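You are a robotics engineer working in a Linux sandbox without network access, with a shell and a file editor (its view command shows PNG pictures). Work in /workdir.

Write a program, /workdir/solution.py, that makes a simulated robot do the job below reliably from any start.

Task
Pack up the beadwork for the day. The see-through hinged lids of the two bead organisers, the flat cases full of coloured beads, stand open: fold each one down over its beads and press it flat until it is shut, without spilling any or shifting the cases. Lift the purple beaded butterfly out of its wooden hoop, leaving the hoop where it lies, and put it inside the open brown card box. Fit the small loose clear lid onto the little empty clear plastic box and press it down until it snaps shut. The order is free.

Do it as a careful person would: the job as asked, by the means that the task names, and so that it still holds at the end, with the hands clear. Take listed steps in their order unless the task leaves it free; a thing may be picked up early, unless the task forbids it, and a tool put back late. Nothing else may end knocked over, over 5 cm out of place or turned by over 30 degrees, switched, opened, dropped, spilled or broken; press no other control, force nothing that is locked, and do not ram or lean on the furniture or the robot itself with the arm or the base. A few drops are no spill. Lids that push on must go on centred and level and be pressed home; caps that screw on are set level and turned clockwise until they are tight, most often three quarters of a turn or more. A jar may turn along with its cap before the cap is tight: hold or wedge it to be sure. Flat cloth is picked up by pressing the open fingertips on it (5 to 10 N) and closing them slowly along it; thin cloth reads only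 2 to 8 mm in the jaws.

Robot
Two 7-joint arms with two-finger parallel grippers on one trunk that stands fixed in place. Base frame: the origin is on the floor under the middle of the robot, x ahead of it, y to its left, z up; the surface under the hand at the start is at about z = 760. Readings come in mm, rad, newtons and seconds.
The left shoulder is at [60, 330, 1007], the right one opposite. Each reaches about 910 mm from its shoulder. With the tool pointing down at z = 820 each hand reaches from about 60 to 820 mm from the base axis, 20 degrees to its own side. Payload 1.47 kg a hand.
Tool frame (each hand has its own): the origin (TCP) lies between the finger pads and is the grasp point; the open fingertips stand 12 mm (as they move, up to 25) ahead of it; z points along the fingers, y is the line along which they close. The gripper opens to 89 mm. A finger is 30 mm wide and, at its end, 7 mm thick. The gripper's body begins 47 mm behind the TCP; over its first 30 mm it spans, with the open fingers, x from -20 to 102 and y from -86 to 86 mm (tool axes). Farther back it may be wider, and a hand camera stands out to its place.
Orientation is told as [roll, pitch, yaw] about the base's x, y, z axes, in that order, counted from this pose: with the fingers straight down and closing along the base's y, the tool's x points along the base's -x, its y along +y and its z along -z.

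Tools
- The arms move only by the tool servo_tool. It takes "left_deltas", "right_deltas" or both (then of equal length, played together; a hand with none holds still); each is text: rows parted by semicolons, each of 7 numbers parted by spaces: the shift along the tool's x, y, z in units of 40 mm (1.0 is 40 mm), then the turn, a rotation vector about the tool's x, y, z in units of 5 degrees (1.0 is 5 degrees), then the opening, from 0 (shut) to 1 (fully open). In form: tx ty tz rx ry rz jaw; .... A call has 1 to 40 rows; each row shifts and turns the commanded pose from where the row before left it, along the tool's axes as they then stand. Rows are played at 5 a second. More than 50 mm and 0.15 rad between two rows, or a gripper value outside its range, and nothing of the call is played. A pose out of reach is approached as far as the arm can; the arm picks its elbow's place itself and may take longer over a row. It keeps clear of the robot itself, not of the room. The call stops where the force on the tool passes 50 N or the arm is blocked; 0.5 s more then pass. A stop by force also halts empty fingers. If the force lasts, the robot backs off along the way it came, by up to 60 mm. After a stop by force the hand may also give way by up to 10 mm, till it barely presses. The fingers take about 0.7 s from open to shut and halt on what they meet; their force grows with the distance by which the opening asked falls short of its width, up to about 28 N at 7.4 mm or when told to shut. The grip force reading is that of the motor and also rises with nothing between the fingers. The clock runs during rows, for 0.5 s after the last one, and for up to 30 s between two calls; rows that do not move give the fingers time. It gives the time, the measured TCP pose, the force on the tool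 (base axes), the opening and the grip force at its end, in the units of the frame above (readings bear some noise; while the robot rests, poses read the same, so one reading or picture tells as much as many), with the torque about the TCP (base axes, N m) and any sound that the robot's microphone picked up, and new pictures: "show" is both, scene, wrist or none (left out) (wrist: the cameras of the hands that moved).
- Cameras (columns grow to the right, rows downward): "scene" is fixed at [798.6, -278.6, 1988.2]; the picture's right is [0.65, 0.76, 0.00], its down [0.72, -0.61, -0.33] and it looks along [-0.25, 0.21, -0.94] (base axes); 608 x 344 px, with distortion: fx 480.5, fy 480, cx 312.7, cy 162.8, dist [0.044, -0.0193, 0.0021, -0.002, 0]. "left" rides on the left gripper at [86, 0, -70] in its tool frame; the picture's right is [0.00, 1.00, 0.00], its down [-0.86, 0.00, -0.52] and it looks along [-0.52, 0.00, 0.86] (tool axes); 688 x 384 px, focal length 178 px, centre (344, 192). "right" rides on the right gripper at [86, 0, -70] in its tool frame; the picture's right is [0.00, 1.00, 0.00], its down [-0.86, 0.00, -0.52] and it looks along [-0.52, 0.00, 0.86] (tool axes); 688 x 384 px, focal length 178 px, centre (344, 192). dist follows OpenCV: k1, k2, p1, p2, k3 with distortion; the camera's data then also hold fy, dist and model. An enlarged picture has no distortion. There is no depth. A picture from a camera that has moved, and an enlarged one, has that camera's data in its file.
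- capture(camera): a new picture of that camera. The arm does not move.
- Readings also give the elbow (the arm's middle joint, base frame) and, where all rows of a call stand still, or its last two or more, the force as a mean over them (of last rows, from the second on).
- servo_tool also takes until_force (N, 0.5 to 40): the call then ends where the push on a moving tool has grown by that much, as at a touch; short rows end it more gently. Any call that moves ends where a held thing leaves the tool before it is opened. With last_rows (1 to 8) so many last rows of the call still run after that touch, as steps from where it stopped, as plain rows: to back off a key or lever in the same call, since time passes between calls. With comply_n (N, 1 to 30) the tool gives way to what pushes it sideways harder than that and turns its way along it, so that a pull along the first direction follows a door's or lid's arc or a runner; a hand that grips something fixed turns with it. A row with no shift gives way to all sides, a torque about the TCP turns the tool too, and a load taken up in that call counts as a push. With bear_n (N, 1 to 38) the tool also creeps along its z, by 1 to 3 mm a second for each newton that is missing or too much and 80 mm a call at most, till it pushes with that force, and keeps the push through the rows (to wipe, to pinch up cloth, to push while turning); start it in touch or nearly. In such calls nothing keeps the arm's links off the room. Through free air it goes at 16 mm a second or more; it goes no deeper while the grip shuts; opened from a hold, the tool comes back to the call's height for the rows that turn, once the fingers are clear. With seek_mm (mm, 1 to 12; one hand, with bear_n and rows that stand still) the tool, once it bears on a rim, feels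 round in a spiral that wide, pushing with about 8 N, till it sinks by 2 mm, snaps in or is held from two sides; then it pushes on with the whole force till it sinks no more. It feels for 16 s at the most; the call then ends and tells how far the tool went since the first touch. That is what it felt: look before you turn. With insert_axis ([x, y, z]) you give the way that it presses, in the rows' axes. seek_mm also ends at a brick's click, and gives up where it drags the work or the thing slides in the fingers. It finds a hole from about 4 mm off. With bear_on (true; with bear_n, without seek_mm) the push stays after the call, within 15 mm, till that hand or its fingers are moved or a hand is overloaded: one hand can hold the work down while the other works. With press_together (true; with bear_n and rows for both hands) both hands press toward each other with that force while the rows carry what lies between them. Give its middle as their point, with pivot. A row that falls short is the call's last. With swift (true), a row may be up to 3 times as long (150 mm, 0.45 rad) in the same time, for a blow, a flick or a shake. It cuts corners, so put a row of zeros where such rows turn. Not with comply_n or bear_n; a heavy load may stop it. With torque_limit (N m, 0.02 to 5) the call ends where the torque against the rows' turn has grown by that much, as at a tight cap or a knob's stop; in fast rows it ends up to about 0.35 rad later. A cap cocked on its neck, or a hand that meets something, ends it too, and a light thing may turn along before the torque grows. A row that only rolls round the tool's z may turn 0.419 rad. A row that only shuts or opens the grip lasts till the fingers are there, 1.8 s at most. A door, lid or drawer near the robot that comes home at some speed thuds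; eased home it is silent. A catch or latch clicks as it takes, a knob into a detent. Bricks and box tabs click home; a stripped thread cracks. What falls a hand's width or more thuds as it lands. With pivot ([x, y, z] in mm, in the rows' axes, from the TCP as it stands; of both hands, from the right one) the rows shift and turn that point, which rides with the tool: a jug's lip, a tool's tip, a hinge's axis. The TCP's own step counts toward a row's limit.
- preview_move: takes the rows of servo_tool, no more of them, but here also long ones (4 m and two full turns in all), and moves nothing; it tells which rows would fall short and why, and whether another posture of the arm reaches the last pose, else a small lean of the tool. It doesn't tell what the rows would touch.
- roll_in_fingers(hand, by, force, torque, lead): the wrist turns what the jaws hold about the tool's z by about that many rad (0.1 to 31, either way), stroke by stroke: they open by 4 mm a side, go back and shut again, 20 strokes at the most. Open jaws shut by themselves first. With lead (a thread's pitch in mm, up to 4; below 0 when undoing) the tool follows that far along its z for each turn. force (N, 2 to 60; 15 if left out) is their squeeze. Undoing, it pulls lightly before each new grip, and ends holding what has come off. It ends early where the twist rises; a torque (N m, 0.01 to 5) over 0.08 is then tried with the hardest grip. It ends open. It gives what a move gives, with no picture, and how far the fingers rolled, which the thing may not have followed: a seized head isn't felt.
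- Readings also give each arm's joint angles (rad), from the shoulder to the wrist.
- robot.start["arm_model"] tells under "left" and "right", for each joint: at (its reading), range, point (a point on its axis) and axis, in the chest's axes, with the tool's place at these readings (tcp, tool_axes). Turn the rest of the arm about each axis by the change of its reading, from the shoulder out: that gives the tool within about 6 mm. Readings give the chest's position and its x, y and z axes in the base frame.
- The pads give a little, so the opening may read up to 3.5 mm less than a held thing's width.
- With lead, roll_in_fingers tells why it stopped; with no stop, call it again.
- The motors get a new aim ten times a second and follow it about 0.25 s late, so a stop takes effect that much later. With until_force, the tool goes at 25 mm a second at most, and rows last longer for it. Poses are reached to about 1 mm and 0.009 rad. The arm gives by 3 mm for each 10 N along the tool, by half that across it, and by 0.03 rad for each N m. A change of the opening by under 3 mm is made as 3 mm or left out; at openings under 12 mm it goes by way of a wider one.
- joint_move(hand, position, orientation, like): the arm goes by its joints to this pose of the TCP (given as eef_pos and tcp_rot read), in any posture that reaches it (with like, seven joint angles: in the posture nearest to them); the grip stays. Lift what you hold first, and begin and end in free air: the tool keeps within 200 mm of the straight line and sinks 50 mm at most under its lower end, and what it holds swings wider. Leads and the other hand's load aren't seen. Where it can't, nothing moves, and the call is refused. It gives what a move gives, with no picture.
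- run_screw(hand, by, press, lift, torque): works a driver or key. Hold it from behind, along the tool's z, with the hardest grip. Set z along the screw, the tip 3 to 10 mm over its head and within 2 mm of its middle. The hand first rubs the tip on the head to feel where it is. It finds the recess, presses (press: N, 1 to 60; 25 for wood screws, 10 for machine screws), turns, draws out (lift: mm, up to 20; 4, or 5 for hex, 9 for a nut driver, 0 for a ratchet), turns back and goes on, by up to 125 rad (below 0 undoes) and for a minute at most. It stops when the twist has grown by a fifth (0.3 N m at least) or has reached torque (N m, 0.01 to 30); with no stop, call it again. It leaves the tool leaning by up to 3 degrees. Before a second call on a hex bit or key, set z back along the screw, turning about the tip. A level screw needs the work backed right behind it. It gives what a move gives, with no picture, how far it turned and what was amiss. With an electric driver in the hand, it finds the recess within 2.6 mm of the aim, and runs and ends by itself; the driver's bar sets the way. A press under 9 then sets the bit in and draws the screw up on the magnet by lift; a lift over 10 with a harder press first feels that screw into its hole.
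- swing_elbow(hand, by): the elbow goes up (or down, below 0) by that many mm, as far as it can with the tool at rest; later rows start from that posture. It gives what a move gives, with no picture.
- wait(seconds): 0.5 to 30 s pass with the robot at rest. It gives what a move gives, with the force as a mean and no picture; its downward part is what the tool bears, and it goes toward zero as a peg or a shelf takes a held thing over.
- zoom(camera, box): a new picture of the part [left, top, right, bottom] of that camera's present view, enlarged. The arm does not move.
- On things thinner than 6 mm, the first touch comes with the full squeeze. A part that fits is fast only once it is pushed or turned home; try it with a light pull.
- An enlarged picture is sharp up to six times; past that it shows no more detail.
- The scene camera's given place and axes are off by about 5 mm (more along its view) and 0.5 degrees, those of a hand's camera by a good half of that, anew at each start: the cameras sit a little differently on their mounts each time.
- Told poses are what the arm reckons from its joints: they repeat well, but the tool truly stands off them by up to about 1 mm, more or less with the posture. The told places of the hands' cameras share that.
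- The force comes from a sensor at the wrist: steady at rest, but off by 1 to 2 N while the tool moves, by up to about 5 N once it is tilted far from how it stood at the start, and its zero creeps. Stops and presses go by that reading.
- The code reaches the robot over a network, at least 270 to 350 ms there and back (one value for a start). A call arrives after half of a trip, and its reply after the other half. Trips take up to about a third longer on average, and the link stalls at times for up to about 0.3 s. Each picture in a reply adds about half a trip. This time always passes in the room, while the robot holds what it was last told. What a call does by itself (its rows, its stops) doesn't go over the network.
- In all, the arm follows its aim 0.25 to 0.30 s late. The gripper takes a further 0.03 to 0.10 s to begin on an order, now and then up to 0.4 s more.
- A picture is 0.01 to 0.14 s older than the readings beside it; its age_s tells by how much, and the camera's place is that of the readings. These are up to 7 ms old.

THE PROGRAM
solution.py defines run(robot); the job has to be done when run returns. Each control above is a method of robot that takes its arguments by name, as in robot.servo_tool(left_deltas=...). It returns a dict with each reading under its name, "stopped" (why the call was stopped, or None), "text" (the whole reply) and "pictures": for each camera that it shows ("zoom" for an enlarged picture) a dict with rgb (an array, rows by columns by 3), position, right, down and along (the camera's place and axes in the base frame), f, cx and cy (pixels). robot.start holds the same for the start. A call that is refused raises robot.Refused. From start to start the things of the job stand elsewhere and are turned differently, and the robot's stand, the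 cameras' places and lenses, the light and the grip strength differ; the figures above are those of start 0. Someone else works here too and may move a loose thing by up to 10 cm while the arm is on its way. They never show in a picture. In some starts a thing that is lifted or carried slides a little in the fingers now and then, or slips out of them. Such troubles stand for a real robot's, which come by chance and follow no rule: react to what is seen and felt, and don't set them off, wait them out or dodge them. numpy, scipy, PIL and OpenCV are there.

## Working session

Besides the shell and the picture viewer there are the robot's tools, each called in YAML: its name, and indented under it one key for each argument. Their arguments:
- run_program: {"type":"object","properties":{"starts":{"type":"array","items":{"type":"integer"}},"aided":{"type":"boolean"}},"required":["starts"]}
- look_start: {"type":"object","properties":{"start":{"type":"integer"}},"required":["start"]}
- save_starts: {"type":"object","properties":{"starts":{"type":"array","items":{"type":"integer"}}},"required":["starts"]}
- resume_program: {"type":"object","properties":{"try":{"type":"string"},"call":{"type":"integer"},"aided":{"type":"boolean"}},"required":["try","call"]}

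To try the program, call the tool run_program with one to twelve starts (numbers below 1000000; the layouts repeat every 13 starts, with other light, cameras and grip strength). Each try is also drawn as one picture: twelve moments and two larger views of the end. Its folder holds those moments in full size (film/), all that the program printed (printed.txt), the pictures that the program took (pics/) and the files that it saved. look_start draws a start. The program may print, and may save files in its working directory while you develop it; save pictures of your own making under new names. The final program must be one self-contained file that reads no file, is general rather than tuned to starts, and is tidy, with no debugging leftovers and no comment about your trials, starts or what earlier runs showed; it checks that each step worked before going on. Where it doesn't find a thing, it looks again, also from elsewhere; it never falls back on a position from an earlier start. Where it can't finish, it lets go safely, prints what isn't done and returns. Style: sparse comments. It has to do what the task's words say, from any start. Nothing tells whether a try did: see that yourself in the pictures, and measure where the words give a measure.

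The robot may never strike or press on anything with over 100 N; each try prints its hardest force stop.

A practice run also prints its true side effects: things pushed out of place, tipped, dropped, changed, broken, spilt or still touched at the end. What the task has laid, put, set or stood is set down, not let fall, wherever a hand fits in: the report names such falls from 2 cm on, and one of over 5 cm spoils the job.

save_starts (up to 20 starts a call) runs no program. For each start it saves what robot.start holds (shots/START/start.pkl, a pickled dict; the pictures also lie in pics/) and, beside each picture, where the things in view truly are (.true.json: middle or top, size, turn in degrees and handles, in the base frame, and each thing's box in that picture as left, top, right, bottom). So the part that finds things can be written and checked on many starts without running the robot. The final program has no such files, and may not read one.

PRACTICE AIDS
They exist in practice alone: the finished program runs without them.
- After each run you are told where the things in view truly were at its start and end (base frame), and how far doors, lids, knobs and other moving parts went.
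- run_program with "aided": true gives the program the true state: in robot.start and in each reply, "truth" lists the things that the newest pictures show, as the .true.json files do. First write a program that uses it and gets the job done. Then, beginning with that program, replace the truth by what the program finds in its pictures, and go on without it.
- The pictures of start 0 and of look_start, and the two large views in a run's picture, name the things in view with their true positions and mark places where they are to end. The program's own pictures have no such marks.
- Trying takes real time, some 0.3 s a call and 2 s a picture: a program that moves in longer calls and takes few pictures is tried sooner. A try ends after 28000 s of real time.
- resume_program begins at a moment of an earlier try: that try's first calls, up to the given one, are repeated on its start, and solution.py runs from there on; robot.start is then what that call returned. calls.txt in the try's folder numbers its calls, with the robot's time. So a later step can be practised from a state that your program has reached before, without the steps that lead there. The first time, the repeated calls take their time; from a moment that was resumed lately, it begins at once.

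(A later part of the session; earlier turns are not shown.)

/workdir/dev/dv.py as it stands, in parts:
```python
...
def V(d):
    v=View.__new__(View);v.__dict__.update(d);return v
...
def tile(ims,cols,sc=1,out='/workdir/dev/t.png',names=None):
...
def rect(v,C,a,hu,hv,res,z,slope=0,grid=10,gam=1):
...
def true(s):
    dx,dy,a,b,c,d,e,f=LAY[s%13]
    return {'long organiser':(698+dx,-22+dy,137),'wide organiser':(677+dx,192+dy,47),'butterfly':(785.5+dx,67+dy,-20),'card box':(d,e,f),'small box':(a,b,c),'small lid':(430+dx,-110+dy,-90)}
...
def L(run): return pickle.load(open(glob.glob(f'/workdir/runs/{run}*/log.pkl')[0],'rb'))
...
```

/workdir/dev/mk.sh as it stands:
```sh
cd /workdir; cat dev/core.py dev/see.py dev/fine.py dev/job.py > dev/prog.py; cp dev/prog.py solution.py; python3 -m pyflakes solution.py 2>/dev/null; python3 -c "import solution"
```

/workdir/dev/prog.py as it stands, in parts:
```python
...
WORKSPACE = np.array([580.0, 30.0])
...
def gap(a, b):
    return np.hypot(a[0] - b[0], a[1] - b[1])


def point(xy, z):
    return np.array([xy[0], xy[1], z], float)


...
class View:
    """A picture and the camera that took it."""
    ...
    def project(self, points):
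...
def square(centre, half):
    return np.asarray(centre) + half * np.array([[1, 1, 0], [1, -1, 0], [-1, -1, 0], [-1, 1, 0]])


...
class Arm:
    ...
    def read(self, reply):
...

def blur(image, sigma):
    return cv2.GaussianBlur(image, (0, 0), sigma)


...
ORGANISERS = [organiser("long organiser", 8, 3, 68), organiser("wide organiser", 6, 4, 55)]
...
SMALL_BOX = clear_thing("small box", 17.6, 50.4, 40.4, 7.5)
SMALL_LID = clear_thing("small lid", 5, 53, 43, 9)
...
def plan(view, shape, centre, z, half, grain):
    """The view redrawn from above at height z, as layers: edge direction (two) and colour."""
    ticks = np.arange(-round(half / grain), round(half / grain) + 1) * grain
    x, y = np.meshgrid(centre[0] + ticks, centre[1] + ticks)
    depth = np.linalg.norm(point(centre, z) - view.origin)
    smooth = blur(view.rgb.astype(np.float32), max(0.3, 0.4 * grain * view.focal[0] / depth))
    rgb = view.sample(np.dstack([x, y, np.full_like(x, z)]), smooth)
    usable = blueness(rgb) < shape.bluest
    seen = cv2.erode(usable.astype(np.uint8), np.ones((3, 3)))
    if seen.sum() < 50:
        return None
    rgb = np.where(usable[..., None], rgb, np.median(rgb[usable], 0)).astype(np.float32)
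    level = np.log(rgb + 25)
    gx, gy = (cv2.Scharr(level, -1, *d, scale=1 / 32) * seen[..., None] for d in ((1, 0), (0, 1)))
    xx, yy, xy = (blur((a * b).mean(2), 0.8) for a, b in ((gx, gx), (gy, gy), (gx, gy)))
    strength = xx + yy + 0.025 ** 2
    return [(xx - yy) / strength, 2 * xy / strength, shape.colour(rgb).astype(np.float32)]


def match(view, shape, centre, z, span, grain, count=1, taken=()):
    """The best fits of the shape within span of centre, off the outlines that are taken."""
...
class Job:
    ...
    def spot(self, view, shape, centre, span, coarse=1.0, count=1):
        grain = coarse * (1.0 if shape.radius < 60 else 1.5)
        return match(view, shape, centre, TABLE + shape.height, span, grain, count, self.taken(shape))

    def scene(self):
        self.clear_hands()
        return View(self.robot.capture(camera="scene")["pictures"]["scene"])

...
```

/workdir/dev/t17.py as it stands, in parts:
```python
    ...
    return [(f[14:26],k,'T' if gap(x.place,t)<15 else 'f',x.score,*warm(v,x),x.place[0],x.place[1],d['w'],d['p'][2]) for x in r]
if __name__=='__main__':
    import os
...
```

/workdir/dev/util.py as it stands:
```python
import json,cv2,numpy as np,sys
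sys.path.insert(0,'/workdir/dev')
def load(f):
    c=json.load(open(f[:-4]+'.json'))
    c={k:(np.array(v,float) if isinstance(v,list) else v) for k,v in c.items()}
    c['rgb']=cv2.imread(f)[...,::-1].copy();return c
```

run_program:
  starts: [1,2,3,112]

```text
start 1: the program ran to its end; ended at 1954 s after 1048 calls; force stops 0; side effects: none; picture: runs/046_start1/film.png
truly, at the start (base frame, mm): cut bead organiser lid middle [659.0, -113.0, 831.0], turned to 91.0 degrees (shut 0.0, open 180.0); seed bead organiser lid middle [626.0, 189.0, 846.0], turned to 91.0 degrees (shut 0.0, open 180.0); beaded felt butterfly middle [778.0, 15.0, 777.0], turned -90.0 degrees; brown gift box top [302.0, 291.0, 761.0], turned -11.0 degrees; small findings box middle [335.0, -69.0, 769.0], turned -35.0 degrees; brown gift box middle [302.0, 291.0, 777.0], turned -11.0 degrees; small findings box lid middle [430.0, -160.0, 763.0], turned -90.0 degrees; tailor's chalk middle [562.0, -293.0, 763.0], turned -55.0 degrees
truly, at the end (base frame, mm): cut bead organiser lid middle [697.0, -73.0, 786.0], turned to -0.0 degrees (shut 0.0, open 180.0); seed bead organiser lid middle [679.0, 140.0, 786.0], turned to -0.0 degrees (shut 0.0, open 180.0); beaded felt butterfly middle [779.0, 15.0, 777.0], turned -90.0 degrees; brown gift box top [302.0, 291.0, 761.0], turned -11.0 degrees; small findings box middle [335.0, -69.0, 769.0], turned -35.0 degrees; spray bottle middle [385.0, -747.0, 870.0], turned 0.0 degrees; order card middle [245.0, -625.0, 760.0], turned -93.0 degrees; brown gift box lid middle [370.0, -630.0, 767.0], turned -90.0 degrees; rubber stamp middle [255.0, -740.0, 799.0], turned -10.0 degrees; lilac floss skein middle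 [306.0, 774.0, 768.0], turned -101.0 degrees; coral floss skein middle [495.0, 512.0, 767.0], turned -92.0 degrees; ink pad middle [249.0, -832.0, 766.0], turned -90.0 degrees; teal floss skein middle [519.0, 510.0, 767.0], turned -89.0 degrees; ink pad lid middle [323.0, -832.0, 762.0], turned to 180.0 degrees (shut 0.0, open 180.0)
truly, parts that move: cut bead organiser lid turns from 0 (shut) to 180 (open) degrees: 91 at the start, -0 to 91 on the way, -0 at the end; seed bead organiser lid turns from 0 (shut) to 180 (open) degrees: 91 at the start, -0 to 91 on the way, -0 at the end; ink pad lid turns from 0 (shut) to 180 (open) degrees: 180 at the start, 180 to 180 on the way, 180 at the end; iron heat dial turns from 0 (shut) to 270 (open) degrees: 0 at the start, 0 to 0 on the way, 0 at the end; bead spinner power button slides from 0 (shut) to 2 (open) mm: -0 at the start, -0 to -0 on the way, -0 at the end; embroidery hoop thumbscrew turns from 0 (shut) to 1440 (open) degrees: -0 at the start, -0 to -0 on the way, 0 at the end
Trying to snap the small lid on: the small lid is not to be seen.
Trying to snap the small lid on: the small lid is not to be seen.
Trying to snap the small lid on: the small lid is not to be seen.
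Trying to snap the small lid on: the small lid is not to be seen.
Trying to snap the small lid on: the small lid is not to be seen.
Trying to snap the small lid on: the small lid is not to be seen.
Trying to snap the small lid on: the small lid is not to be seen.
Trying to snap the small lid on: the small lid is not to be seen.
Trying to snap the small lid on: the small lid is not to be seen.
Trying to snap the small lid on: the small lid is not to be seen.
Not done: snap the small lid on

start 2: the program ran to its end; ended at 1874 s after 1069 calls; force stops 0; side effects: none; picture: runs/046_start2/film.png
truly, at the start (base frame, mm): cut bead organiser lid middle [659.0, -63.0, 831.0], turned to 91.0 degrees (shut 0.0, open 180.0); seed bead organiser lid middle [626.0, 239.0, 846.0], turned to 91.0 degrees (shut 0.0, open 180.0); beaded felt butterfly middle [778.0, 65.0, 777.0], turned -90.0 degrees; brown gift box top [377.0, 292.0, 761.0], turned -80.0 degrees; small findings box middle [336.0, -181.0, 769.0], turned -19.0 degrees; small findings box lid middle [430.0, -110.0, 763.0], turned -90.0 degrees; brown gift box middle [377.0, 292.0, 777.0], turned -80.0 degrees; tailor's chalk middle [562.0, -244.0, 763.0], turned -55.0 degrees; seed bead organiser middle [679.0, 190.0, 775.0], turned 47.0 degrees; black felt sheet middle [674.0, 102.0, 764.0], turned -90.0 degrees; cut bead organiser middle [698.0, -22.0, 775.0], turned 137.0 degrees
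truly, at the end (base frame, mm): cut bead organiser lid middle [697.0, -23.0, 786.0], turned to -0.0 degrees (shut 0.0, open 180.0); seed bead organiser lid middle [679.0, 190.0, 786.0], turned to -0.0 degrees (shut 0.0, open 180.0); beaded felt butterfly middle [779.0, 65.0, 777.0], turned -90.0 degrees; brown gift box top [377.0, 292.0, 761.0], turned -80.0 degrees; small findings box middle [336.0, -181.0, 769.0], turned -19.0 degrees; spray bottle trigger middle [348.0, -697.0, 935.0], turned to -0.0 degrees (shut 0.0, open 20.0); spray bottle middle [385.0, -697.0, 870.0], turned 0.0 degrees; rubber stamp middle [255.0, -690.0, 799.0], turned -10.0 degrees; order card middle [245.0, -575.0, 760.0], turned -93.0 degrees; brown gift box lid middle [370.0, -580.0, 767.0], turned -90.0 degrees; ink pad middle [249.0, -782.0, 766.0], turned -90.0 degrees; ink pad lid middle [323.0, -782.0, 762.0], turned to 180.0 degrees (shut 0.0, open 180.0); coral floss skein middle [495.0, 562.0, 767.0], turned -92.0 degrees; lilac floss skein middle [306.0, 824.0, 768.0], turned -101.0 degrees; teal floss skein middle [519.0, 560.0, 767.0], turned -89.0 degrees; yellow floss skein middle [543.0, 558.0, 767.0], turned -90.0 degrees
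truly, parts that move: cut bead organiser lid turns from 0 (shut) to 180 (open) degrees: 91 at the start, -0 to 91 on the way, -0 at the end; seed bead organiser lid turns from 0 (shut) to 180 (open) degrees: 91 at the start, -0 to 91 on the way, -0 at the end; ink pad lid turns from 0 (shut) to 180 (open) degrees: 180 at the start, 180 to 180 on the way, 180 at the end; iron heat dial turns from 0 (shut) to 270 (open) degrees: 0 at the start, 0 to 0 on the way, 0 at the end; hand vacuum power button slides from 0 (shut) to 2 (open) mm: -0 at the start, -0 to -0 on the way, -0 at the end; embroidery hoop thumbscrew turns from 0 (shut) to 1440 (open) degrees: -0 at the start, -0 to -0 on the way, 0 at the end; kitchen scale tare button slides from 0 (shut) to 2 (open) mm: -0 at the start, -0 to -0 on the way, -0 at the end; spinner turntable turns from 0 (shut) to 360 (open) degrees: 0 at the start, 0 to 0 on the way, 0 at the end
Trying to snap the small lid on: the small lid is not to be seen.
Trying to snap the small lid on: the small lid is not to be seen.
Trying to snap the small lid on: the small lid is not to be seen.
Trying to snap the small lid on: the small lid is not to be seen.
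Trying to snap the small lid on: the small lid is not to be seen.
Trying to snap the small lid on: the small lid is not to be seen.
Trying to snap the small lid on: the small lid is not to be seen.
Trying to snap the small lid on: the small lid is not to be seen.
Trying to snap the small lid on: the small lid is not to be seen.
Trying to snap the small lid on: the small lid is not to be seen.
Not done: snap the small lid on

start 3: the program ran to its end; ended at 1582 s after 921 calls; force stops 0; side effects: none; picture: runs/046_start3/film.png
truly, at the start (base frame, mm): cut bead organiser lid middle [709.0, -163.0, 831.0], turned to 91.0 degrees (shut 0.0, open 180.0); seed bead organiser lid middle [676.0, 139.0, 846.0], turned to 91.0 degrees (shut 0.0, open 180.0); beaded felt butterfly middle [828.0, -35.0, 777.0], turned -90.0 degrees; brown gift box top [408.0, 25.0, 761.0], turned 169.0 degrees; small findings box middle [288.0, -244.0, 769.0], turned 39.0 degrees; small findings box lid middle [480.0, -210.0, 763.0], turned -90.0 degrees; brown gift box middle [408.0, 25.0, 777.0], turned 169.0 degrees; tailor's chalk middle [612.0, -344.0, 763.0], turned -55.0 degrees
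truly, at the end (base frame, mm): cut bead organiser lid middle [747.0, -123.0, 786.0], turned to -0.0 degrees (shut 0.0, open 180.0); seed bead organiser lid middle [729.0, 90.0, 786.0], turned to -0.0 degrees (shut 0.0, open 180.0); beaded felt butterfly middle [829.0, -35.0, 777.0], turned -90.0 degrees; brown gift box top [408.0, 25.0, 761.0], turned 169.0 degrees; small findings box middle [288.0, -244.0, 769.0], turned 39.0 degrees; order card middle [295.0, -675.0, 760.0], turned -93.0 degrees; lilac floss skein middle [356.0, 724.0, 768.0], turned -101.0 degrees; rubber stamp middle [305.0, -790.0, 799.0], turned -10.0 degrees; brown gift box lid middle [420.0, -680.0, 767.0], turned -90.0 degrees; spray bottle middle [435.0, -797.0, 870.0], turned 0.0 degrees
truly, parts that move: cut bead organiser lid turns from 0 (shut) to 180 (open) degrees: 91 at the start, -0 to 91 on the way, -0 at the end; seed bead organiser lid turns from 0 (shut) to 180 (open) degrees: 91 at the start, -0 to 91 on the way, -0 at the end; iron heat dial turns from 0 (shut) to 270 (open) degrees: 0 at the start, 0 to 0 on the way, 0 at the end; embroidery hoop thumbscrew turns from 0 (shut) to 1440 (open) degrees: -0 at the start, -0 to -0 on the way, 0 at the end; light box power button slides from 0 (shut) to 2 (open) mm: -0 at the start, -0 to -0 on the way, -0 at the end; small hoop thumbscrew turns from 0 (shut) to 1440 (open) degrees: 0 at the start, 0 to 0 on the way, 0 at the end
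Trying to snap the small lid on: the small lid is not to be seen.
Trying to snap the small lid on: the small lid is not to be seen.
Trying to snap the small lid on: the small lid is not to be seen.
Trying to snap the small lid on: the small lid is not to be seen.
Trying to snap the small lid on: the small lid is not to be seen.
Trying to snap the small lid on: the small lid is not to be seen.
Trying to snap the small lid on: the small lid is not to be seen.
Trying to snap the small lid on: the small lid is not to be seen.
Trying to snap the small lid on: the small lid is not to be seen.
Trying to snap the small lid on: the small lid is not to be seen.
Not done: snap the small lid on

start 112: the program ran to its end; ended at 886 s after 472 calls; force stops 0; side effects: none; picture: runs/046_start112/film.png
truly, at the start (base frame, mm): cut bead organiser lid middle [659.0, -63.0, 831.0], turned to 91.0 degrees (shut 0.0, open 180.0); seed bead organiser lid middle [626.0, 239.0, 846.0], turned to 91.0 degrees (shut 0.0, open 180.0); beaded felt butterfly middle [778.0, 65.0, 777.0], turned -90.0 degrees; brown gift box top [363.0, 282.0, 761.0], turned -126.0 degrees; small findings box middle [246.0, -23.0, 769.0], turned 45.0 degrees; spray bottle trigger middle [348.0, -697.0, 935.0], turned to -0.0 degrees (shut 0.0, open 20.0); spray bottle middle [385.0, -697.0, 870.0], turned 0.0 degrees; brown gift box lid middle [370.0, -580.0, 767.0], turned -90.0 degrees; brown gift box middle [363.0, 282.0, 777.0], turned -126.0 degrees; rubber stamp middle [255.0, -690.0, 799.0], turned -10.0 degrees; order card middle [245.0, -575.0, 760.0], turned -93.0 degrees; iron heat dial middle [665.0, -620.0, 844.0], turned to 0.0 degrees (shut 0.0, open 270.0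); ink pad lid middle [323.0, -782.0, 762.0], turned to 180.0 degrees (shut 0.0, open 180.0); ink pad middle [249.0, -782.0, 766.0], turned -90.0 degrees; iron middle [650.0, -620.0, 841.0], turned 0.0 degrees; seed bead organiser middle [679.0, 190.0, 775.0], turned 47.0 degrees
truly, at the end (base frame, mm): cut bead organiser lid middle [697.0, -23.0, 786.0], turned to -0.0 degrees (shut 0.0, open 180.0); seed bead organiser lid middle [679.0, 190.0, 786.0], turned to -0.0 degrees (shut 0.0, open 180.0); beaded felt butterfly middle [778.0, 65.0, 777.0], turned -90.0 degrees; brown gift box top [363.0, 282.0, 761.0], turned -126.0 degrees; small findings box middle [246.0, -25.0, 769.0], turned 45.0 degrees; spray bottle trigger middle [348.0, -697.0, 935.0], turned to -0.0 degrees (shut 0.0, open 20.0); spray bottle middle [385.0, -697.0, 870.0], turned 0.0 degrees; rubber stamp middle [255.0, -690.0, 799.0], turned -10.0 degrees; order card middle [245.0, -575.0, 760.0], turned -93.0 degrees; brown gift box lid middle [370.0, -580.0, 767.0], turned -90.0 degrees; ink pad middle [249.0, -782.0, 766.0], turned -90.0 degrees; ink pad lid middle [323.0, -782.0, 762.0], turned to 180.0 degrees (shut 0.0, open 180.0); coral floss skein middle [495.0, 562.0, 767.0], turned -92.0 degrees; lilac floss skein middle [306.0, 824.0, 768.0], turned -101.0 degrees; teal floss skein middle [519.0, 560.0, 767.0], turned -89.0 degrees
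truly, parts that move: cut bead organiser lid turns from 0 (shut) to 180 (open) degrees: 91 at the start, -0 to 91 on the way, -0 at the end; seed bead organiser lid turns from 0 (shut) to 180 (open) degrees: 91 at the start, -0 to 91 on the way, -0 at the end; spray bottle trigger turns from 0 (shut) to 20 (open) degrees: -0 at the start, -0 to -0 on the way, -0 at the end; iron heat dial turns from 0 (shut) to 270 (open) degrees: 0 at the start, 0 to 0 on the way, 0 at the end; ink pad lid turns from 0 (shut) to 180 (open) degrees: 180 at the start, 180 to 180 on the way, 180 at the end; bead spinner power button slides from 0 (shut) to 2 (open) mm: -0 at the start, -0 to -0 on the way, -0 at the end; embroidery hoop thumbscrew turns from 0 (shut) to 1440 (open) degrees: -0 at the start, -0 to -0 on the way, 0 at the end
Trying to snap the small lid on: the small lid is not to be seen.
Trying to snap the small lid on: the small lid is not to be seen.
Trying to snap the small lid on: the small lid is not to be seen.
All done.
```

```bash
cd /workdir && for s in 1 2 3 112; do grep -A9 'INJ lid' runs/046_start$s/dbg.txt | cut -c1-130; done; python3 - <<'EOF'
import sys; sys.path.insert(0,'/workdir/dev')
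from dv import *
import re
ims=[]
for s in (1,2,3,112):
    g=L('046_start%d/'%s if 0 else '046_start%d'%s) if s!=1 else pickle.load(open('/workdir/runs/046_start1/log.pkl','rb'))
    l=[l for l in open('/workdir/runs/046_start%d/dbg.txt'%s) if 'INJ lid' in l][0]
    k=int(l.split()[0]); p=np.array(re.search(r'\[(.*)\]',l)[1].split(),float); p[2]=768
    vs=[]
    for j in range(k+1,len(g)):
        v=V(g[j]); uv=v.project(p)
        if 30<uv[0]<658 and 30<uv[1]<354: vs.append((-v.focal[0]/np.linalg.norm(v.origin-p),j))
    vs=[vs[0][1],sorted(vs)[0][1]]
    print(s,vs,[round(g[j]['focal'][0]/np.linalg.norm(g[j]['origin']-p),2) for j in vs])
    ims+=[rect(V(g[j]),p,0,60,60,0.33,768,grid=0) for j in vs]
tile(ims,4,1)
EOF
```

```text
10 INJ lid to [ 511.1 -185.2  785. ]
10 carry [ 510.2 -186.1  833.4] 43.30 26.50
11 sight small box [334.6 -67.9 777.6] 144.52 1.38
11 genuine small box [334.6 -68.1 777.6  -0.   -0.  144.8] 0.99 opacity 0.83
12 sight small lid [ 445. -152.  765.] 90.32 0.11
13 sight small lid [ 498.9 -101.5  765. ] 89.98 0.76
13 sight small lid [499.9 -51.  765. ] 89.99 0.70
13 sight small lid [ 484.5 -238.8  765. ] 93.37 0.65
14 sight small lid [776.1  52.  765. ] 166.23 0.49
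15 sight small lid [747.    6.3 765. ] 141.82 0.81
10 INJ lid to [ 508.  -104.7  785. ]
10 carry [ 508.4 -104.2  834. ] 43.20 23.50
11 sight small box [ 335.5 -179.5  777.6] 162.27 1.40
11 genuine small box [ 334.8 -180.9  777.6   -0.     0.   161.2] 0.99 opacity 0.76
12 sight small lid [ 444.4 -101.1  765. ] 90.01 0.12
13 sight small lid [499.2 -52.  765. ] 89.77 0.76
13 sight small lid [499.4  -2.  765. ] 89.95 0.70
13 sight small lid [ 508.4 -103.1  765. ] 89.13 0.69
16 sight small lid [759.4  48.7 765. ] 160.51 0.74
17 sight small lid [759.   48.7 765. ] 159.35 0.76
10 INJ lid to [ 560.6 -191.9  785. ]
10 carry [ 550.  -180.4  834.1] 43.20 26.30
10 STOP left stopped in row 18 (left hand): the held thing left the tool; the commanded pose is now the measured one [ 556.8 -188.
11 sight small box [ 287.7 -244.6  777.6] 39.69 1.46
11 genuine small box [ 287.5 -244.2  777.6   -0.    -0.    39.3] 1.00 opacity 0.71
12 sight small lid [ 494.4 -184.7  765. ] 90.76 0.12
13 sight small lid [ 555.8 -186.4  765. ] 101.22 0.78
13 sight small lid [ 549.1 -129.   765. ] 90.01 0.69
13 sight small lid [ 553.1 -299.5  765. ] 178.57 0.64
14 sight small lid [ 198.5 -132.5  765. ] 133.76 0.53
10 INJ lid to [ 475.8 -138.   785. ]
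10 carry [ 475.6 -137.9  833.8] 43.20 22.90
11 sight small box [246.  -22.7 777.6] 44.76 1.40
11 genuine small box [246.  -23.4 777.6   0.   -0.   44.9] 1.00 opacity 0.81
12 sight small lid [ 453.4 -134.8  765. ] 71.65 0.17
13 sight small lid [ 475.3 -138.   765. ] 85.27 0.87
13 sight small lid [499.  -77.1 765. ] 90.01 0.74
13 sight small lid [499.9 -27.1 765. ] 90.01 0.69
14 sight small lid [761.2  47.7 765. ] 164.86 0.72
15 sight small lid [769.5  44.8 765. ] 164.11 0.74
1 [12, 72] [np.float64(2.52), np.float64(2.54)]
2 [12, 53] [np.float64(2.49), np.float64(2.63)]
3 [12, 38] [np.float64(2.25), np.float64(2.26)]
112 [12, 115] [np.float64(2.39), np.float64(3.42)]
```

View /workdir/dev/t.png

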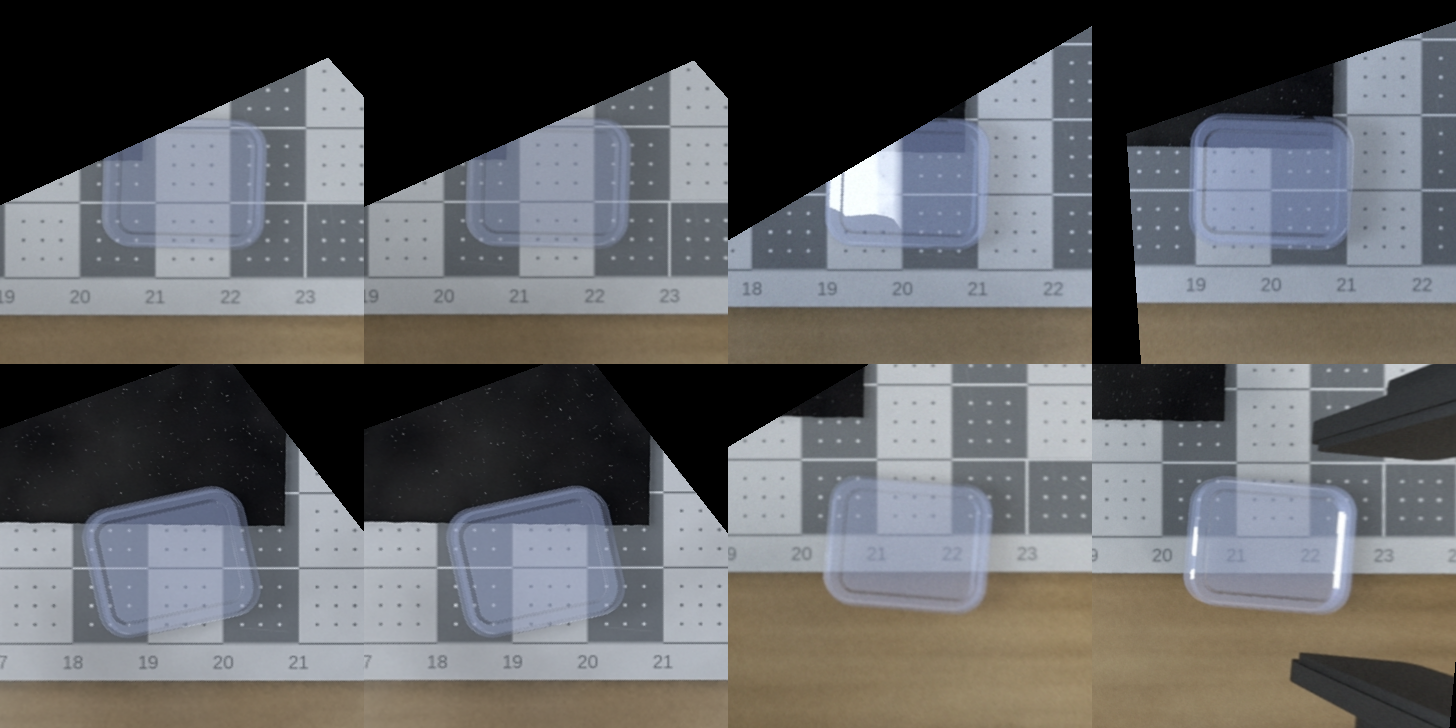

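```bash
cd /workdir && python3 - <<'EOF'
p='dev/see.py'; s=open(p).read()
s=s.replace("""    level = np.log(rgb + 25)
""","""    level = np.log(rgb + 25)
    if shape.colour is blueness and CHROMA[0]:
        # Only changes of tint count for clear things: a pattern may show through them.
        level = CHROMA[0] * (level - level[..., 2:])
""")
s=s.replace("def blur(image","CHROMA = [1.5]\n\n\ndef blur(image")
open(p,'w').write(s)
EOF
sh dev/mk.sh; cat > dev/t22.py <<'EOF'
import sys; sys.path.insert(0,'/workdir/dev')
from dv import *
import prog,re
from multiprocessing import Pool
cv2.setNumThreads(1)
MODES=(0,1.0,1.6,2.5)
def ev(a):
    tag,d,sh,p,others=a; v=V(d); sh=SMALL_LID if sh=='lid' else SMALL_BOX; out=[]
    for m in MODES:
        prog.CHROMA[0]=m
        c=match(v,sh,p+[20,-15,0],760+sh.height,110,1.0,5)
        t=[x for x in c if gap(x.place,p)<9]; f=[x for x in c if all(gap(x.place,o)>40 for o in [p]+others) and not (x.place[0]>590 and tag!='')]
        out.append((t[0].score if t else 0, f[0].score if f else 0, gap(t[0].place,p) if t else 9))
    return tag,out
if __name__=='__main__':
    A=[]
    for f in sorted(glob.glob('/workdir/runs/046_*/log.pkl')):
        g=pickle.load(open(f,'rb'));s=int(f.split('start')[1].split('/')[0])
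        p=point({1:(511,-185),2:(508.4,-103.1),3:(555.8,-186.4),112:(475.3,-138)}[s],765)
        l=[l for l in open(f.replace('log.pkl','dbg.txt')) if 'INJ lid' in l][0];k=int(l.split()[0]);n=0
        for j in range(k+1,min(len(g),k+100)):
            uv=V(g[j]).project(square(p,27))
            if (uv>0).all() and (uv<[688,384]).all() and n<9 and g[j]['w']>80: n+=1;A.append(('mat%d'%s,g[j],'lid',p,[point(true(s)['small box'],0)]))
    for f in sorted(glob.glob('/workdir/runs/04[12]_*/log.pkl')+glob.glob('/workdir/runs/037_*/log.pkl')):
        g=pickle.load(open(f,'rb'));s=int(f.split('start')[1].split('/')[0]);n=0
        G=[(int(m[1]),m[2],np.array(m[3].split(),float)[:3],float(m[4])) for m in (re.match(r'(\d+) genuine small (\w+) \[(.*)\] (\S+)',l) for l in open(f.replace('log.pkl','dbg.txt'))) if m]
        G=[x for x in G if x[3]>0.6]
        for k,sh,p,_ in G[:4]: A.append((sh,g[k],sh,p,[x[2] for x in G]))
    with Pool() as P: R=P.map(ev,A)
    for tag in sorted({r[0] for r in R}):
        X=np.array([r[1] for r in R if r[0]==tag]);print(tag,len(X))
        for i,m in enumerate(MODES): print('   ',m,'true',np.percentile(X[:,i,0],[0,20,50,100]),'false',np.percentile(X[:,i,1],[50,90,100]),'err',np.percentile(X[:,i,2],[50,100]))
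EOF
time python3 dev/t22.py
```

```text
box 31
    0 true [1.16 1.33 1.44 1.51] false [0.52 0.83 0.87] err [0.73 1.85]
    1.0 true [0.89 1.13 1.31 1.46] false [0.45 0.68 0.72] err [0.43 2.18]
    1.6 true [1.01 1.21 1.39 1.5 ] false [0.49 0.75 0.78] err [0.57 2.46]
    2.5 true [1.11 1.25 1.44 1.52] false [0.49 0.8  0.83] err [0.68 3.56]
lid 25
    0 true [1.15 1.3  1.35 1.44] false [0.73 0.76 0.82] err [0.55 1.45]
    1.0 true [0.89 1.29 1.33 1.39] false [0.51 0.64 0.65] err [0.49 1.49]
    1.6 true [1.   1.35 1.38 1.44] false [0.54 0.66 0.66] err [0.48 1.49]
    2.5 true [1.09 1.37 1.4  1.46] false [0.56 0.66 0.66] err [0.45 1.48]
mat1 9
    0 true [0.   0.54 0.6  0.72] false [0.76 0.78 0.81] err [1.91 9.  ]
    1.0 true [0.   0.   0.   0.47] false [0.51 0.63 0.63] err [9. 9.]
    1.6 true [0.   0.   0.   0.66] false [0.59 0.67 0.67] err [9. 9.]
    2.5 true [0.   0.22 0.52 0.81] false [0.63 0.69 0.7 ] err [3.27 9.  ]
mat112 9
    0 true [0.   0.29 0.7  0.92] false [0.67 0.75 0.76] err [2.24 9.  ]
    1.0 true [0.   0.25 0.59 0.87] false [0.58 0.63 0.64] err [1.99 9.  ]
    1.6 true [0.   0.32 0.72 1.  ] false [0.62 0.67 0.69] err [2.49 9.  ]
    2.5 true [0.   0.39 0.85 1.09] false [0.66 0.7  0.71] err [1.95 9.  ]
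mat2 9
    0 true [0.   0.   0.62 0.75] false [0.67 0.76 0.77] err [6.6 9. ]
    1.0 true [0.   0.   0.   0.51] false [0.44 0.63 0.63] err [9. 9.]
    1.6 true [0.   0.   0.   0.68] false [0.53 0.66 0.66] err [9. 9.]
    2.5 true [0.   0.   0.   0.82] false [0.58 0.67 0.68] err [9. 9.]
mat3 9
    0 true [0.   0.   0.78 0.87] false [0.66 0.7  0.72] err [2.69 9.  ]
    1.0 true [0.   0.   0.   0.59] false [0.57 0.58 0.59] err [9. 9.]
    1.6 true [0.   0.   0.   0.78] false [0.6  0.62 0.62] err [9. 9.]
    2.5 true [0.   0.   0.52 0.91] false [0.61 0.63 0.64] err [2.25 9.  ]
real	0m33.857s
user	1m1.950s
sys	0m1.103s
```

```bash
cd /workdir && cat > dev/t23.py <<'EOF'
import sys; sys.path.insert(0,'/workdir/dev')
from dv import *
P={1:(511,-185),2:(508.4,-103.1),3:(555.8,-186.4),112:(475.3,-138)}
rows=[[],[],[],[]]
for s in P:
    g=pickle.load(open('/workdir/runs/046_start%d/log.pkl'%s,'rb'));p=point(P[s],768)
    v=V(g[13]);r=rect(v,p,0,70,90,0.6,768,grid=0).astype(np.float32)
    R,G,B=cv2.GaussianBlur(r,(0,0),1).transpose(2,0,1)
    for row,im in zip(rows,[r,128+2.5*(B-R),128+3*(B-G),128+3.5*(B+R-2*G)]): row.append(im)
    print(s,'centre',r[110:122,144:156].mean((0,1)),'px/mm',v.focal[0]/np.linalg.norm(v.origin-p))
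tile(sum(rows,[]),4,1)
EOF
python3 dev/t23.py
```

```text
1 centre [147.79 155.14 171.03] px/mm 1.1217691408790742
2 centre [158.72 171.63 197.87] px/mm 1.135276048085487
3 centre [155.4  163.65 183.58] px/mm 1.0820686738970697
112 centre [155.74 163.85 182.16] px/mm 1.0993372629977127
```

View /workdir/dev/t.png

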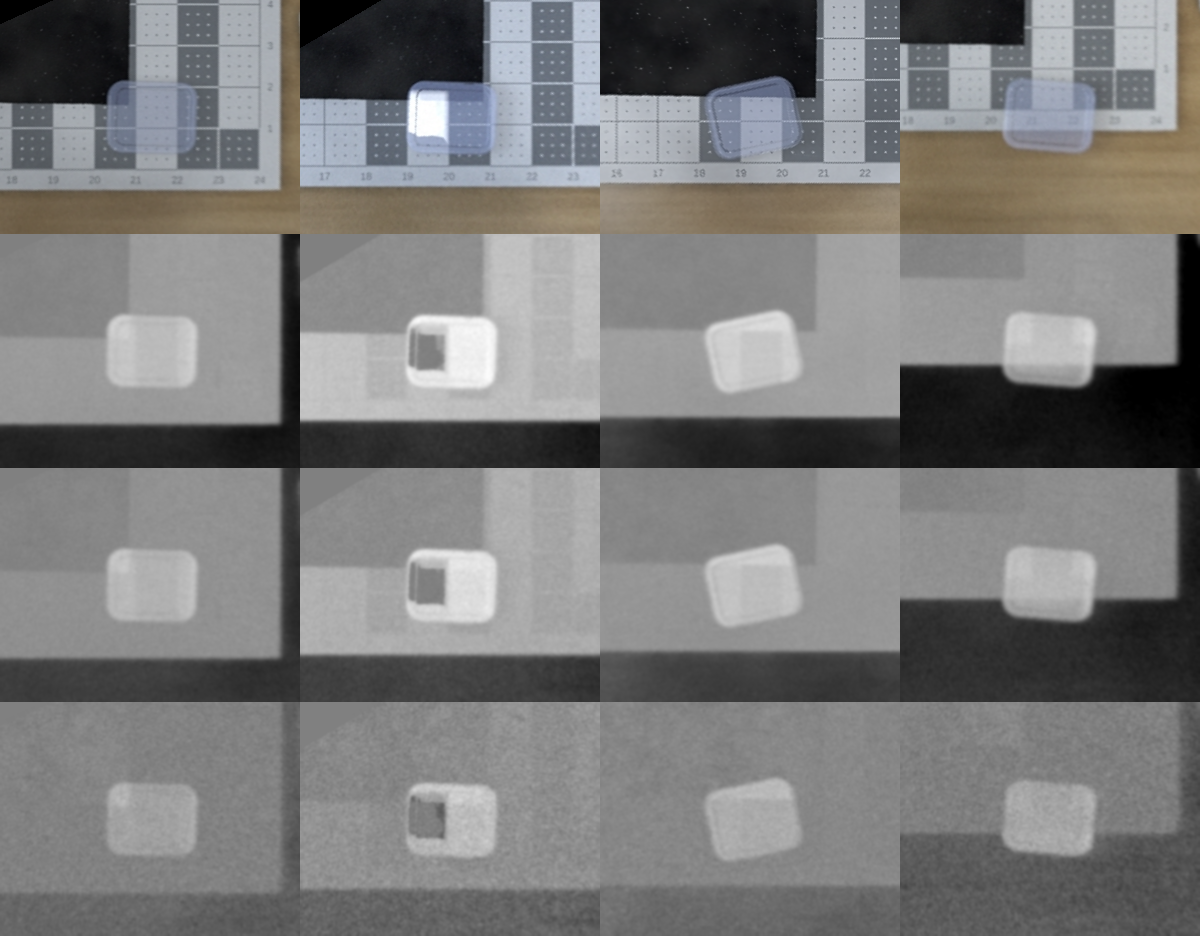

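```bash
cd /workdir && python3 - <<'EOF'
p='dev/see.py'; s=open(p).read()
s=s.replace("level = CHROMA[0] * (level - level[..., 2:])","level = np.dstack([rgb[..., 2] - rgb[..., 0]] * 2) / CHROMA[0]")
open(p,'w').write(s)
EOF
sh dev/mk.sh; sed -i 's/^MODES=.*/MODES=(0,40,65,100)/; s/and n<9 and g\[j\]\[.w.\]>80/and n<6 and g[j]["w"]>80 and gap(g[j]["origin"],p)<130/' dev/t22.py; python3 dev/t22.py; cat > dev/t24.py <<'EOF'
import sys; sys.path.insert(0,'/workdir/dev')
from dv import *
import prog
from multiprocessing import Pool
cv2.setNumThreads(1)
def one(a):
    f,last=a
    s=int(f.split('start')[1].split('/')[0]); v=View(load(f)); J=Job.__new__(Job); J.known={}; t=true(s)
    if last: t['small lid']={1:(511,-185),2:(508.4,-103.1),3:(555.8,-186.4),112:(475.3,-138)}[s]
    for sh in ORGANISERS: J.known[sh]=J.spot(v,sh,WORKSPACE,460,2.0,1)[0]
    out=[]
    for m in (0,40,65,100):
        prog.CHROMA[0]=m
        c=J.spot(v,SMALL_LID,WORKSPACE,460,2.0,6)
        out.append(' '.join(('B' if gap(x.place,t['small box'])<30 else 'L' if gap(x.place,t['small lid'])<30 else 'f')+'%.2f'%x.score for x in c[:4]))
    return s,out
if __name__=='__main__':
    F={}
    for d in sorted(glob.glob('/workdir/runs/0[234]*_start*')):
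        p=[x for x in sorted(glob.glob(d+'/pics/*scene.png')) if '000_' not in x]
        if p: F[d.split('start')[1]]=(p[0],0)
        if '046_' in d: F[d]=(p[1],1)
    with Pool() as P:
        for s,o in P.map(one,list(F.values())): print('%3d'%s,' | '.join(o))
EOF
python3 dev/t24.py
```

```text
box 31
    0 true [1.16 1.33 1.44 1.51] false [0.52 0.83 0.87] err [0.73 1.85]
    40 true [1.15 1.38 1.47 1.53] false [0.51 0.85 0.9 ] err [0.84 2.65]
    65 true [1.1  1.36 1.46 1.53] false [0.5  0.78 0.88] err [0.8  2.66]
    100 true [1.03 1.32 1.44 1.53] false [0.45 0.75 0.84] err [0.69 2.05]
lid 25
    0 true [1.15 1.3  1.35 1.44] false [0.73 0.76 0.82] err [0.55 1.45]
    40 true [1.17 1.38 1.41 1.51] false [0.6  0.69 0.71] err [0.41 1.48]
    65 true [1.13 1.38 1.4  1.5 ] false [0.59 0.67 0.68] err [0.44 1.48]
    100 true [1.07 1.36 1.38 1.48] false [0.55 0.66 0.67] err [0.47 1.46]
mat1 6
    0 true [0.6  0.64 0.69 0.72] false [0.77 0.77 0.77] err [1.75 1.91]
    40 true [0.96 0.96 1.01 1.02] false [0.71 0.73 0.73] err [1.43 1.79]
    65 true [0.88 0.88 0.95 0.98] false [0.7  0.72 0.72] err [1.58 1.76]
    100 true [0.76 0.76 0.85 0.9 ] false [0.68 0.7  0.7 ] err [1.6  1.74]
mat112 6
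    0 true [0.87 0.87 0.9  0.94] false [0.72 0.74 0.74] err [0.54 1.08]
    40 true [1.16 1.17 1.18 1.19] false [0.73 0.74 0.74] err [0.68 0.74]
    65 true [1.13 1.13 1.15 1.18] false [0.72 0.73 0.73] err [0.67 0.8 ]
    100 true [1.06 1.06 1.09 1.14] false [0.71 0.72 0.72] err [0.64 0.87]
mat2 6
    0 true [0.69 0.69 0.75 0.76] false [0.69 0.77 0.77] err [0.35 0.72]
    40 true [0.99 1.   1.07 1.08] false [0.66 0.68 0.7 ] err [1.1  1.44]
    65 true [0.95 0.97 1.03 1.04] false [0.63 0.67 0.67] err [1.12 1.41]
    100 true [0.89 0.91 0.95 0.97] false [0.62 0.66 0.67] err [1.25 1.35]
mat3 6
    0 true [0.78 0.79 0.81 0.87] false [0.69 0.71 0.72] err [0.81 2.69]
    40 true [1.03 1.06 1.07 1.08] false [0.61 0.63 0.64] err [0.91 2.58]
    65 true [0.95 1.   1.02 1.05] false [0.6  0.62 0.64] err [0.92 2.6 ]
    100 true [0.83 0.91 0.94 0.98] false [0.59 0.61 0.63] err [0.94 2.56]
  2 B1.37 L1.13 f1.09 f0.82 | B1.47 L1.29 f1.16 f0.95 | B1.46 L1.27 f1.17 f0.93 | B1.45 L1.24 f1.13 f0.90
 10 B1.30 L1.07 f0.79 f0.79 | B1.31 L1.22 f0.94 f0.86 | B1.30 L1.21 f0.92 f0.85 | B1.27 L1.18 f0.90 f0.84
  3 B1.30 L1.05 f0.81 f0.79 | B1.38 L1.19 f0.91 f0.91 | B1.37 L1.17 f0.90 f0.89 | B1.36 L1.13 f0.88 f0.87
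 11 B1.13 L1.06 f0.83 f0.83 | B1.30 L1.25 f0.94 f0.86 | B1.29 L1.23 f0.93 f0.80 | B1.27 L1.20 f0.91 f0.79
 12 B1.18 L1.08 f0.88 f0.81 | B1.31 L1.26 f0.91 f0.87 | B1.30 L1.24 f0.90 f0.87 | B1.29 L1.21 f0.87 f0.85
  5 B1.33 L1.17 f0.77 f0.76 | B1.46 L1.23 f0.91 f0.87 | B1.45 L1.21 f0.90 f0.86 | B1.44 L1.17 f0.87 f0.84
  8 B1.11 L1.06 f0.81 f0.78 | B1.32 L1.26 f0.93 f0.89 | B1.31 L1.24 f0.92 f0.87 | B1.29 L1.20 f0.88 f0.85
104 B1.30 L1.06 f0.83 f0.75 | B1.40 L1.27 f0.91 f0.91 | B1.39 L1.25 f0.90 f0.90 | B1.37 L1.22 f0.88 f0.87
105 B1.24 L0.98 f0.87 f0.79 | B1.33 L1.23 f0.91 f0.84 | B1.32 L1.20 f0.91 f0.83 | B1.30 L1.16 f0.89 f0.81
106 B1.16 L1.07 f0.80 f0.79 | B1.26 L1.25 f0.94 f0.84 | B1.25 L1.24 f0.92 f0.83 | B1.23 L1.21 f0.89 f0.82
108 B1.26 f1.23 L1.09 f0.78 | B1.39 f1.32 L1.28 f1.01 | B1.38 f1.30 L1.26 f1.02 | B1.37 f1.26 L1.23 f1.03
110 B1.26 L1.03 f0.85 f0.80 | B1.36 L1.26 f0.91 f0.88 | B1.36 L1.24 f0.89 f0.87 | B1.35 L1.20 f0.86 f0.84
111 B1.34 L0.99 f0.80 f0.78 | B1.42 L1.23 f0.93 f0.84 | B1.41 L1.21 f0.90 f0.82 | B1.40 L1.16 f0.87 f0.80
113 B1.17 L1.03 f0.82 f0.80 | B1.32 L1.26 f0.98 f0.84 | B1.31 L1.24 f0.96 f0.84 | B1.29 L1.21 f0.93 f0.82
112 B1.35 L1.12 f0.82 f0.78 | B1.43 L1.28 f0.93 f0.91 | B1.43 L1.27 f0.92 f0.89 | B1.41 L1.24 f0.89 f0.87
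  7 B1.23 L1.11 f0.84 f0.81 | B1.32 L1.27 f0.94 f0.86 | B1.31 L1.26 f0.92 f0.85 | B1.29 L1.22 f0.88 f0.83
139 B1.26 L1.02 f0.83 f0.79 | B1.36 L1.25 f0.94 f0.81 | B1.35 L1.22 f0.92 f0.80 | B1.33 L1.18 f0.89 f0.77
141 B1.33 L1.07 f0.84 f0.79 | B1.44 L1.24 f0.88 f0.86 | B1.43 L1.22 f0.86 f0.85 | B1.41 L1.17 f0.83 f0.82
143 B1.28 L0.99 f0.86 f0.85 | B1.34 L1.21 f0.89 f0.85 | B1.33 L1.19 f0.87 f0.84 | B1.31 L1.15 f0.85 f0.83
145 B1.15 L1.05 f0.77 f0.75 | B1.29 L1.25 f0.91 f0.85 | B1.28 L1.23 f0.89 f0.84 | B1.26 L1.19 f0.85 f0.83
149 B1.26 L1.00 f0.84 f0.81 | B1.37 L1.24 f0.94 f0.83 | B1.36 L1.22 f0.92 f0.81 | B1.35 L1.18 f0.89 f0.79
  1 B1.18 L1.07 f0.82 f0.80 | L1.26 B1.25 f0.94 f0.87 | L1.25 B1.24 f0.93 f0.86 | B1.23 L1.23 f0.91 f0.85
  4 B1.15 L0.98 f0.81 f0.77 | B1.31 L1.23 f0.91 f0.87 | B1.30 L1.21 f0.90 f0.86 | B1.28 L1.17 f0.88 f0.84
  0 B1.31 L1.08 f0.79 f0.78 | B1.42 L1.26 f0.95 f0.91 | B1.41 L1.25 f0.93 f0.90 | B1.39 L1.21 f0.90 f0.88
  1 B1.17 f0.80 f0.79 f0.78 | B1.24 f0.94 L0.92 f0.89 | B1.24 f0.92 f0.88 L0.86 | B1.22 f0.90 f0.87 L0.77
112 B1.35 f0.81 f0.79 f0.79 | B1.44 L0.99 f0.90 f0.89 | B1.43 L0.95 f0.89 f0.87 | B1.41 L0.87 f0.87 f0.85
  2 B1.37 f1.10 f0.84 f0.79 | B1.47 f1.15 f0.95 f0.88 | B1.46 f1.15 f0.93 f0.87 | B1.45 f1.13 f0.90 f0.86
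  3 B1.30 f0.81 f0.79 f0.78 | B1.38 L0.97 f0.90 f0.88 | B1.37 L0.91 f0.89 f0.87 | B1.36 f0.87 f0.84 L0.80
```

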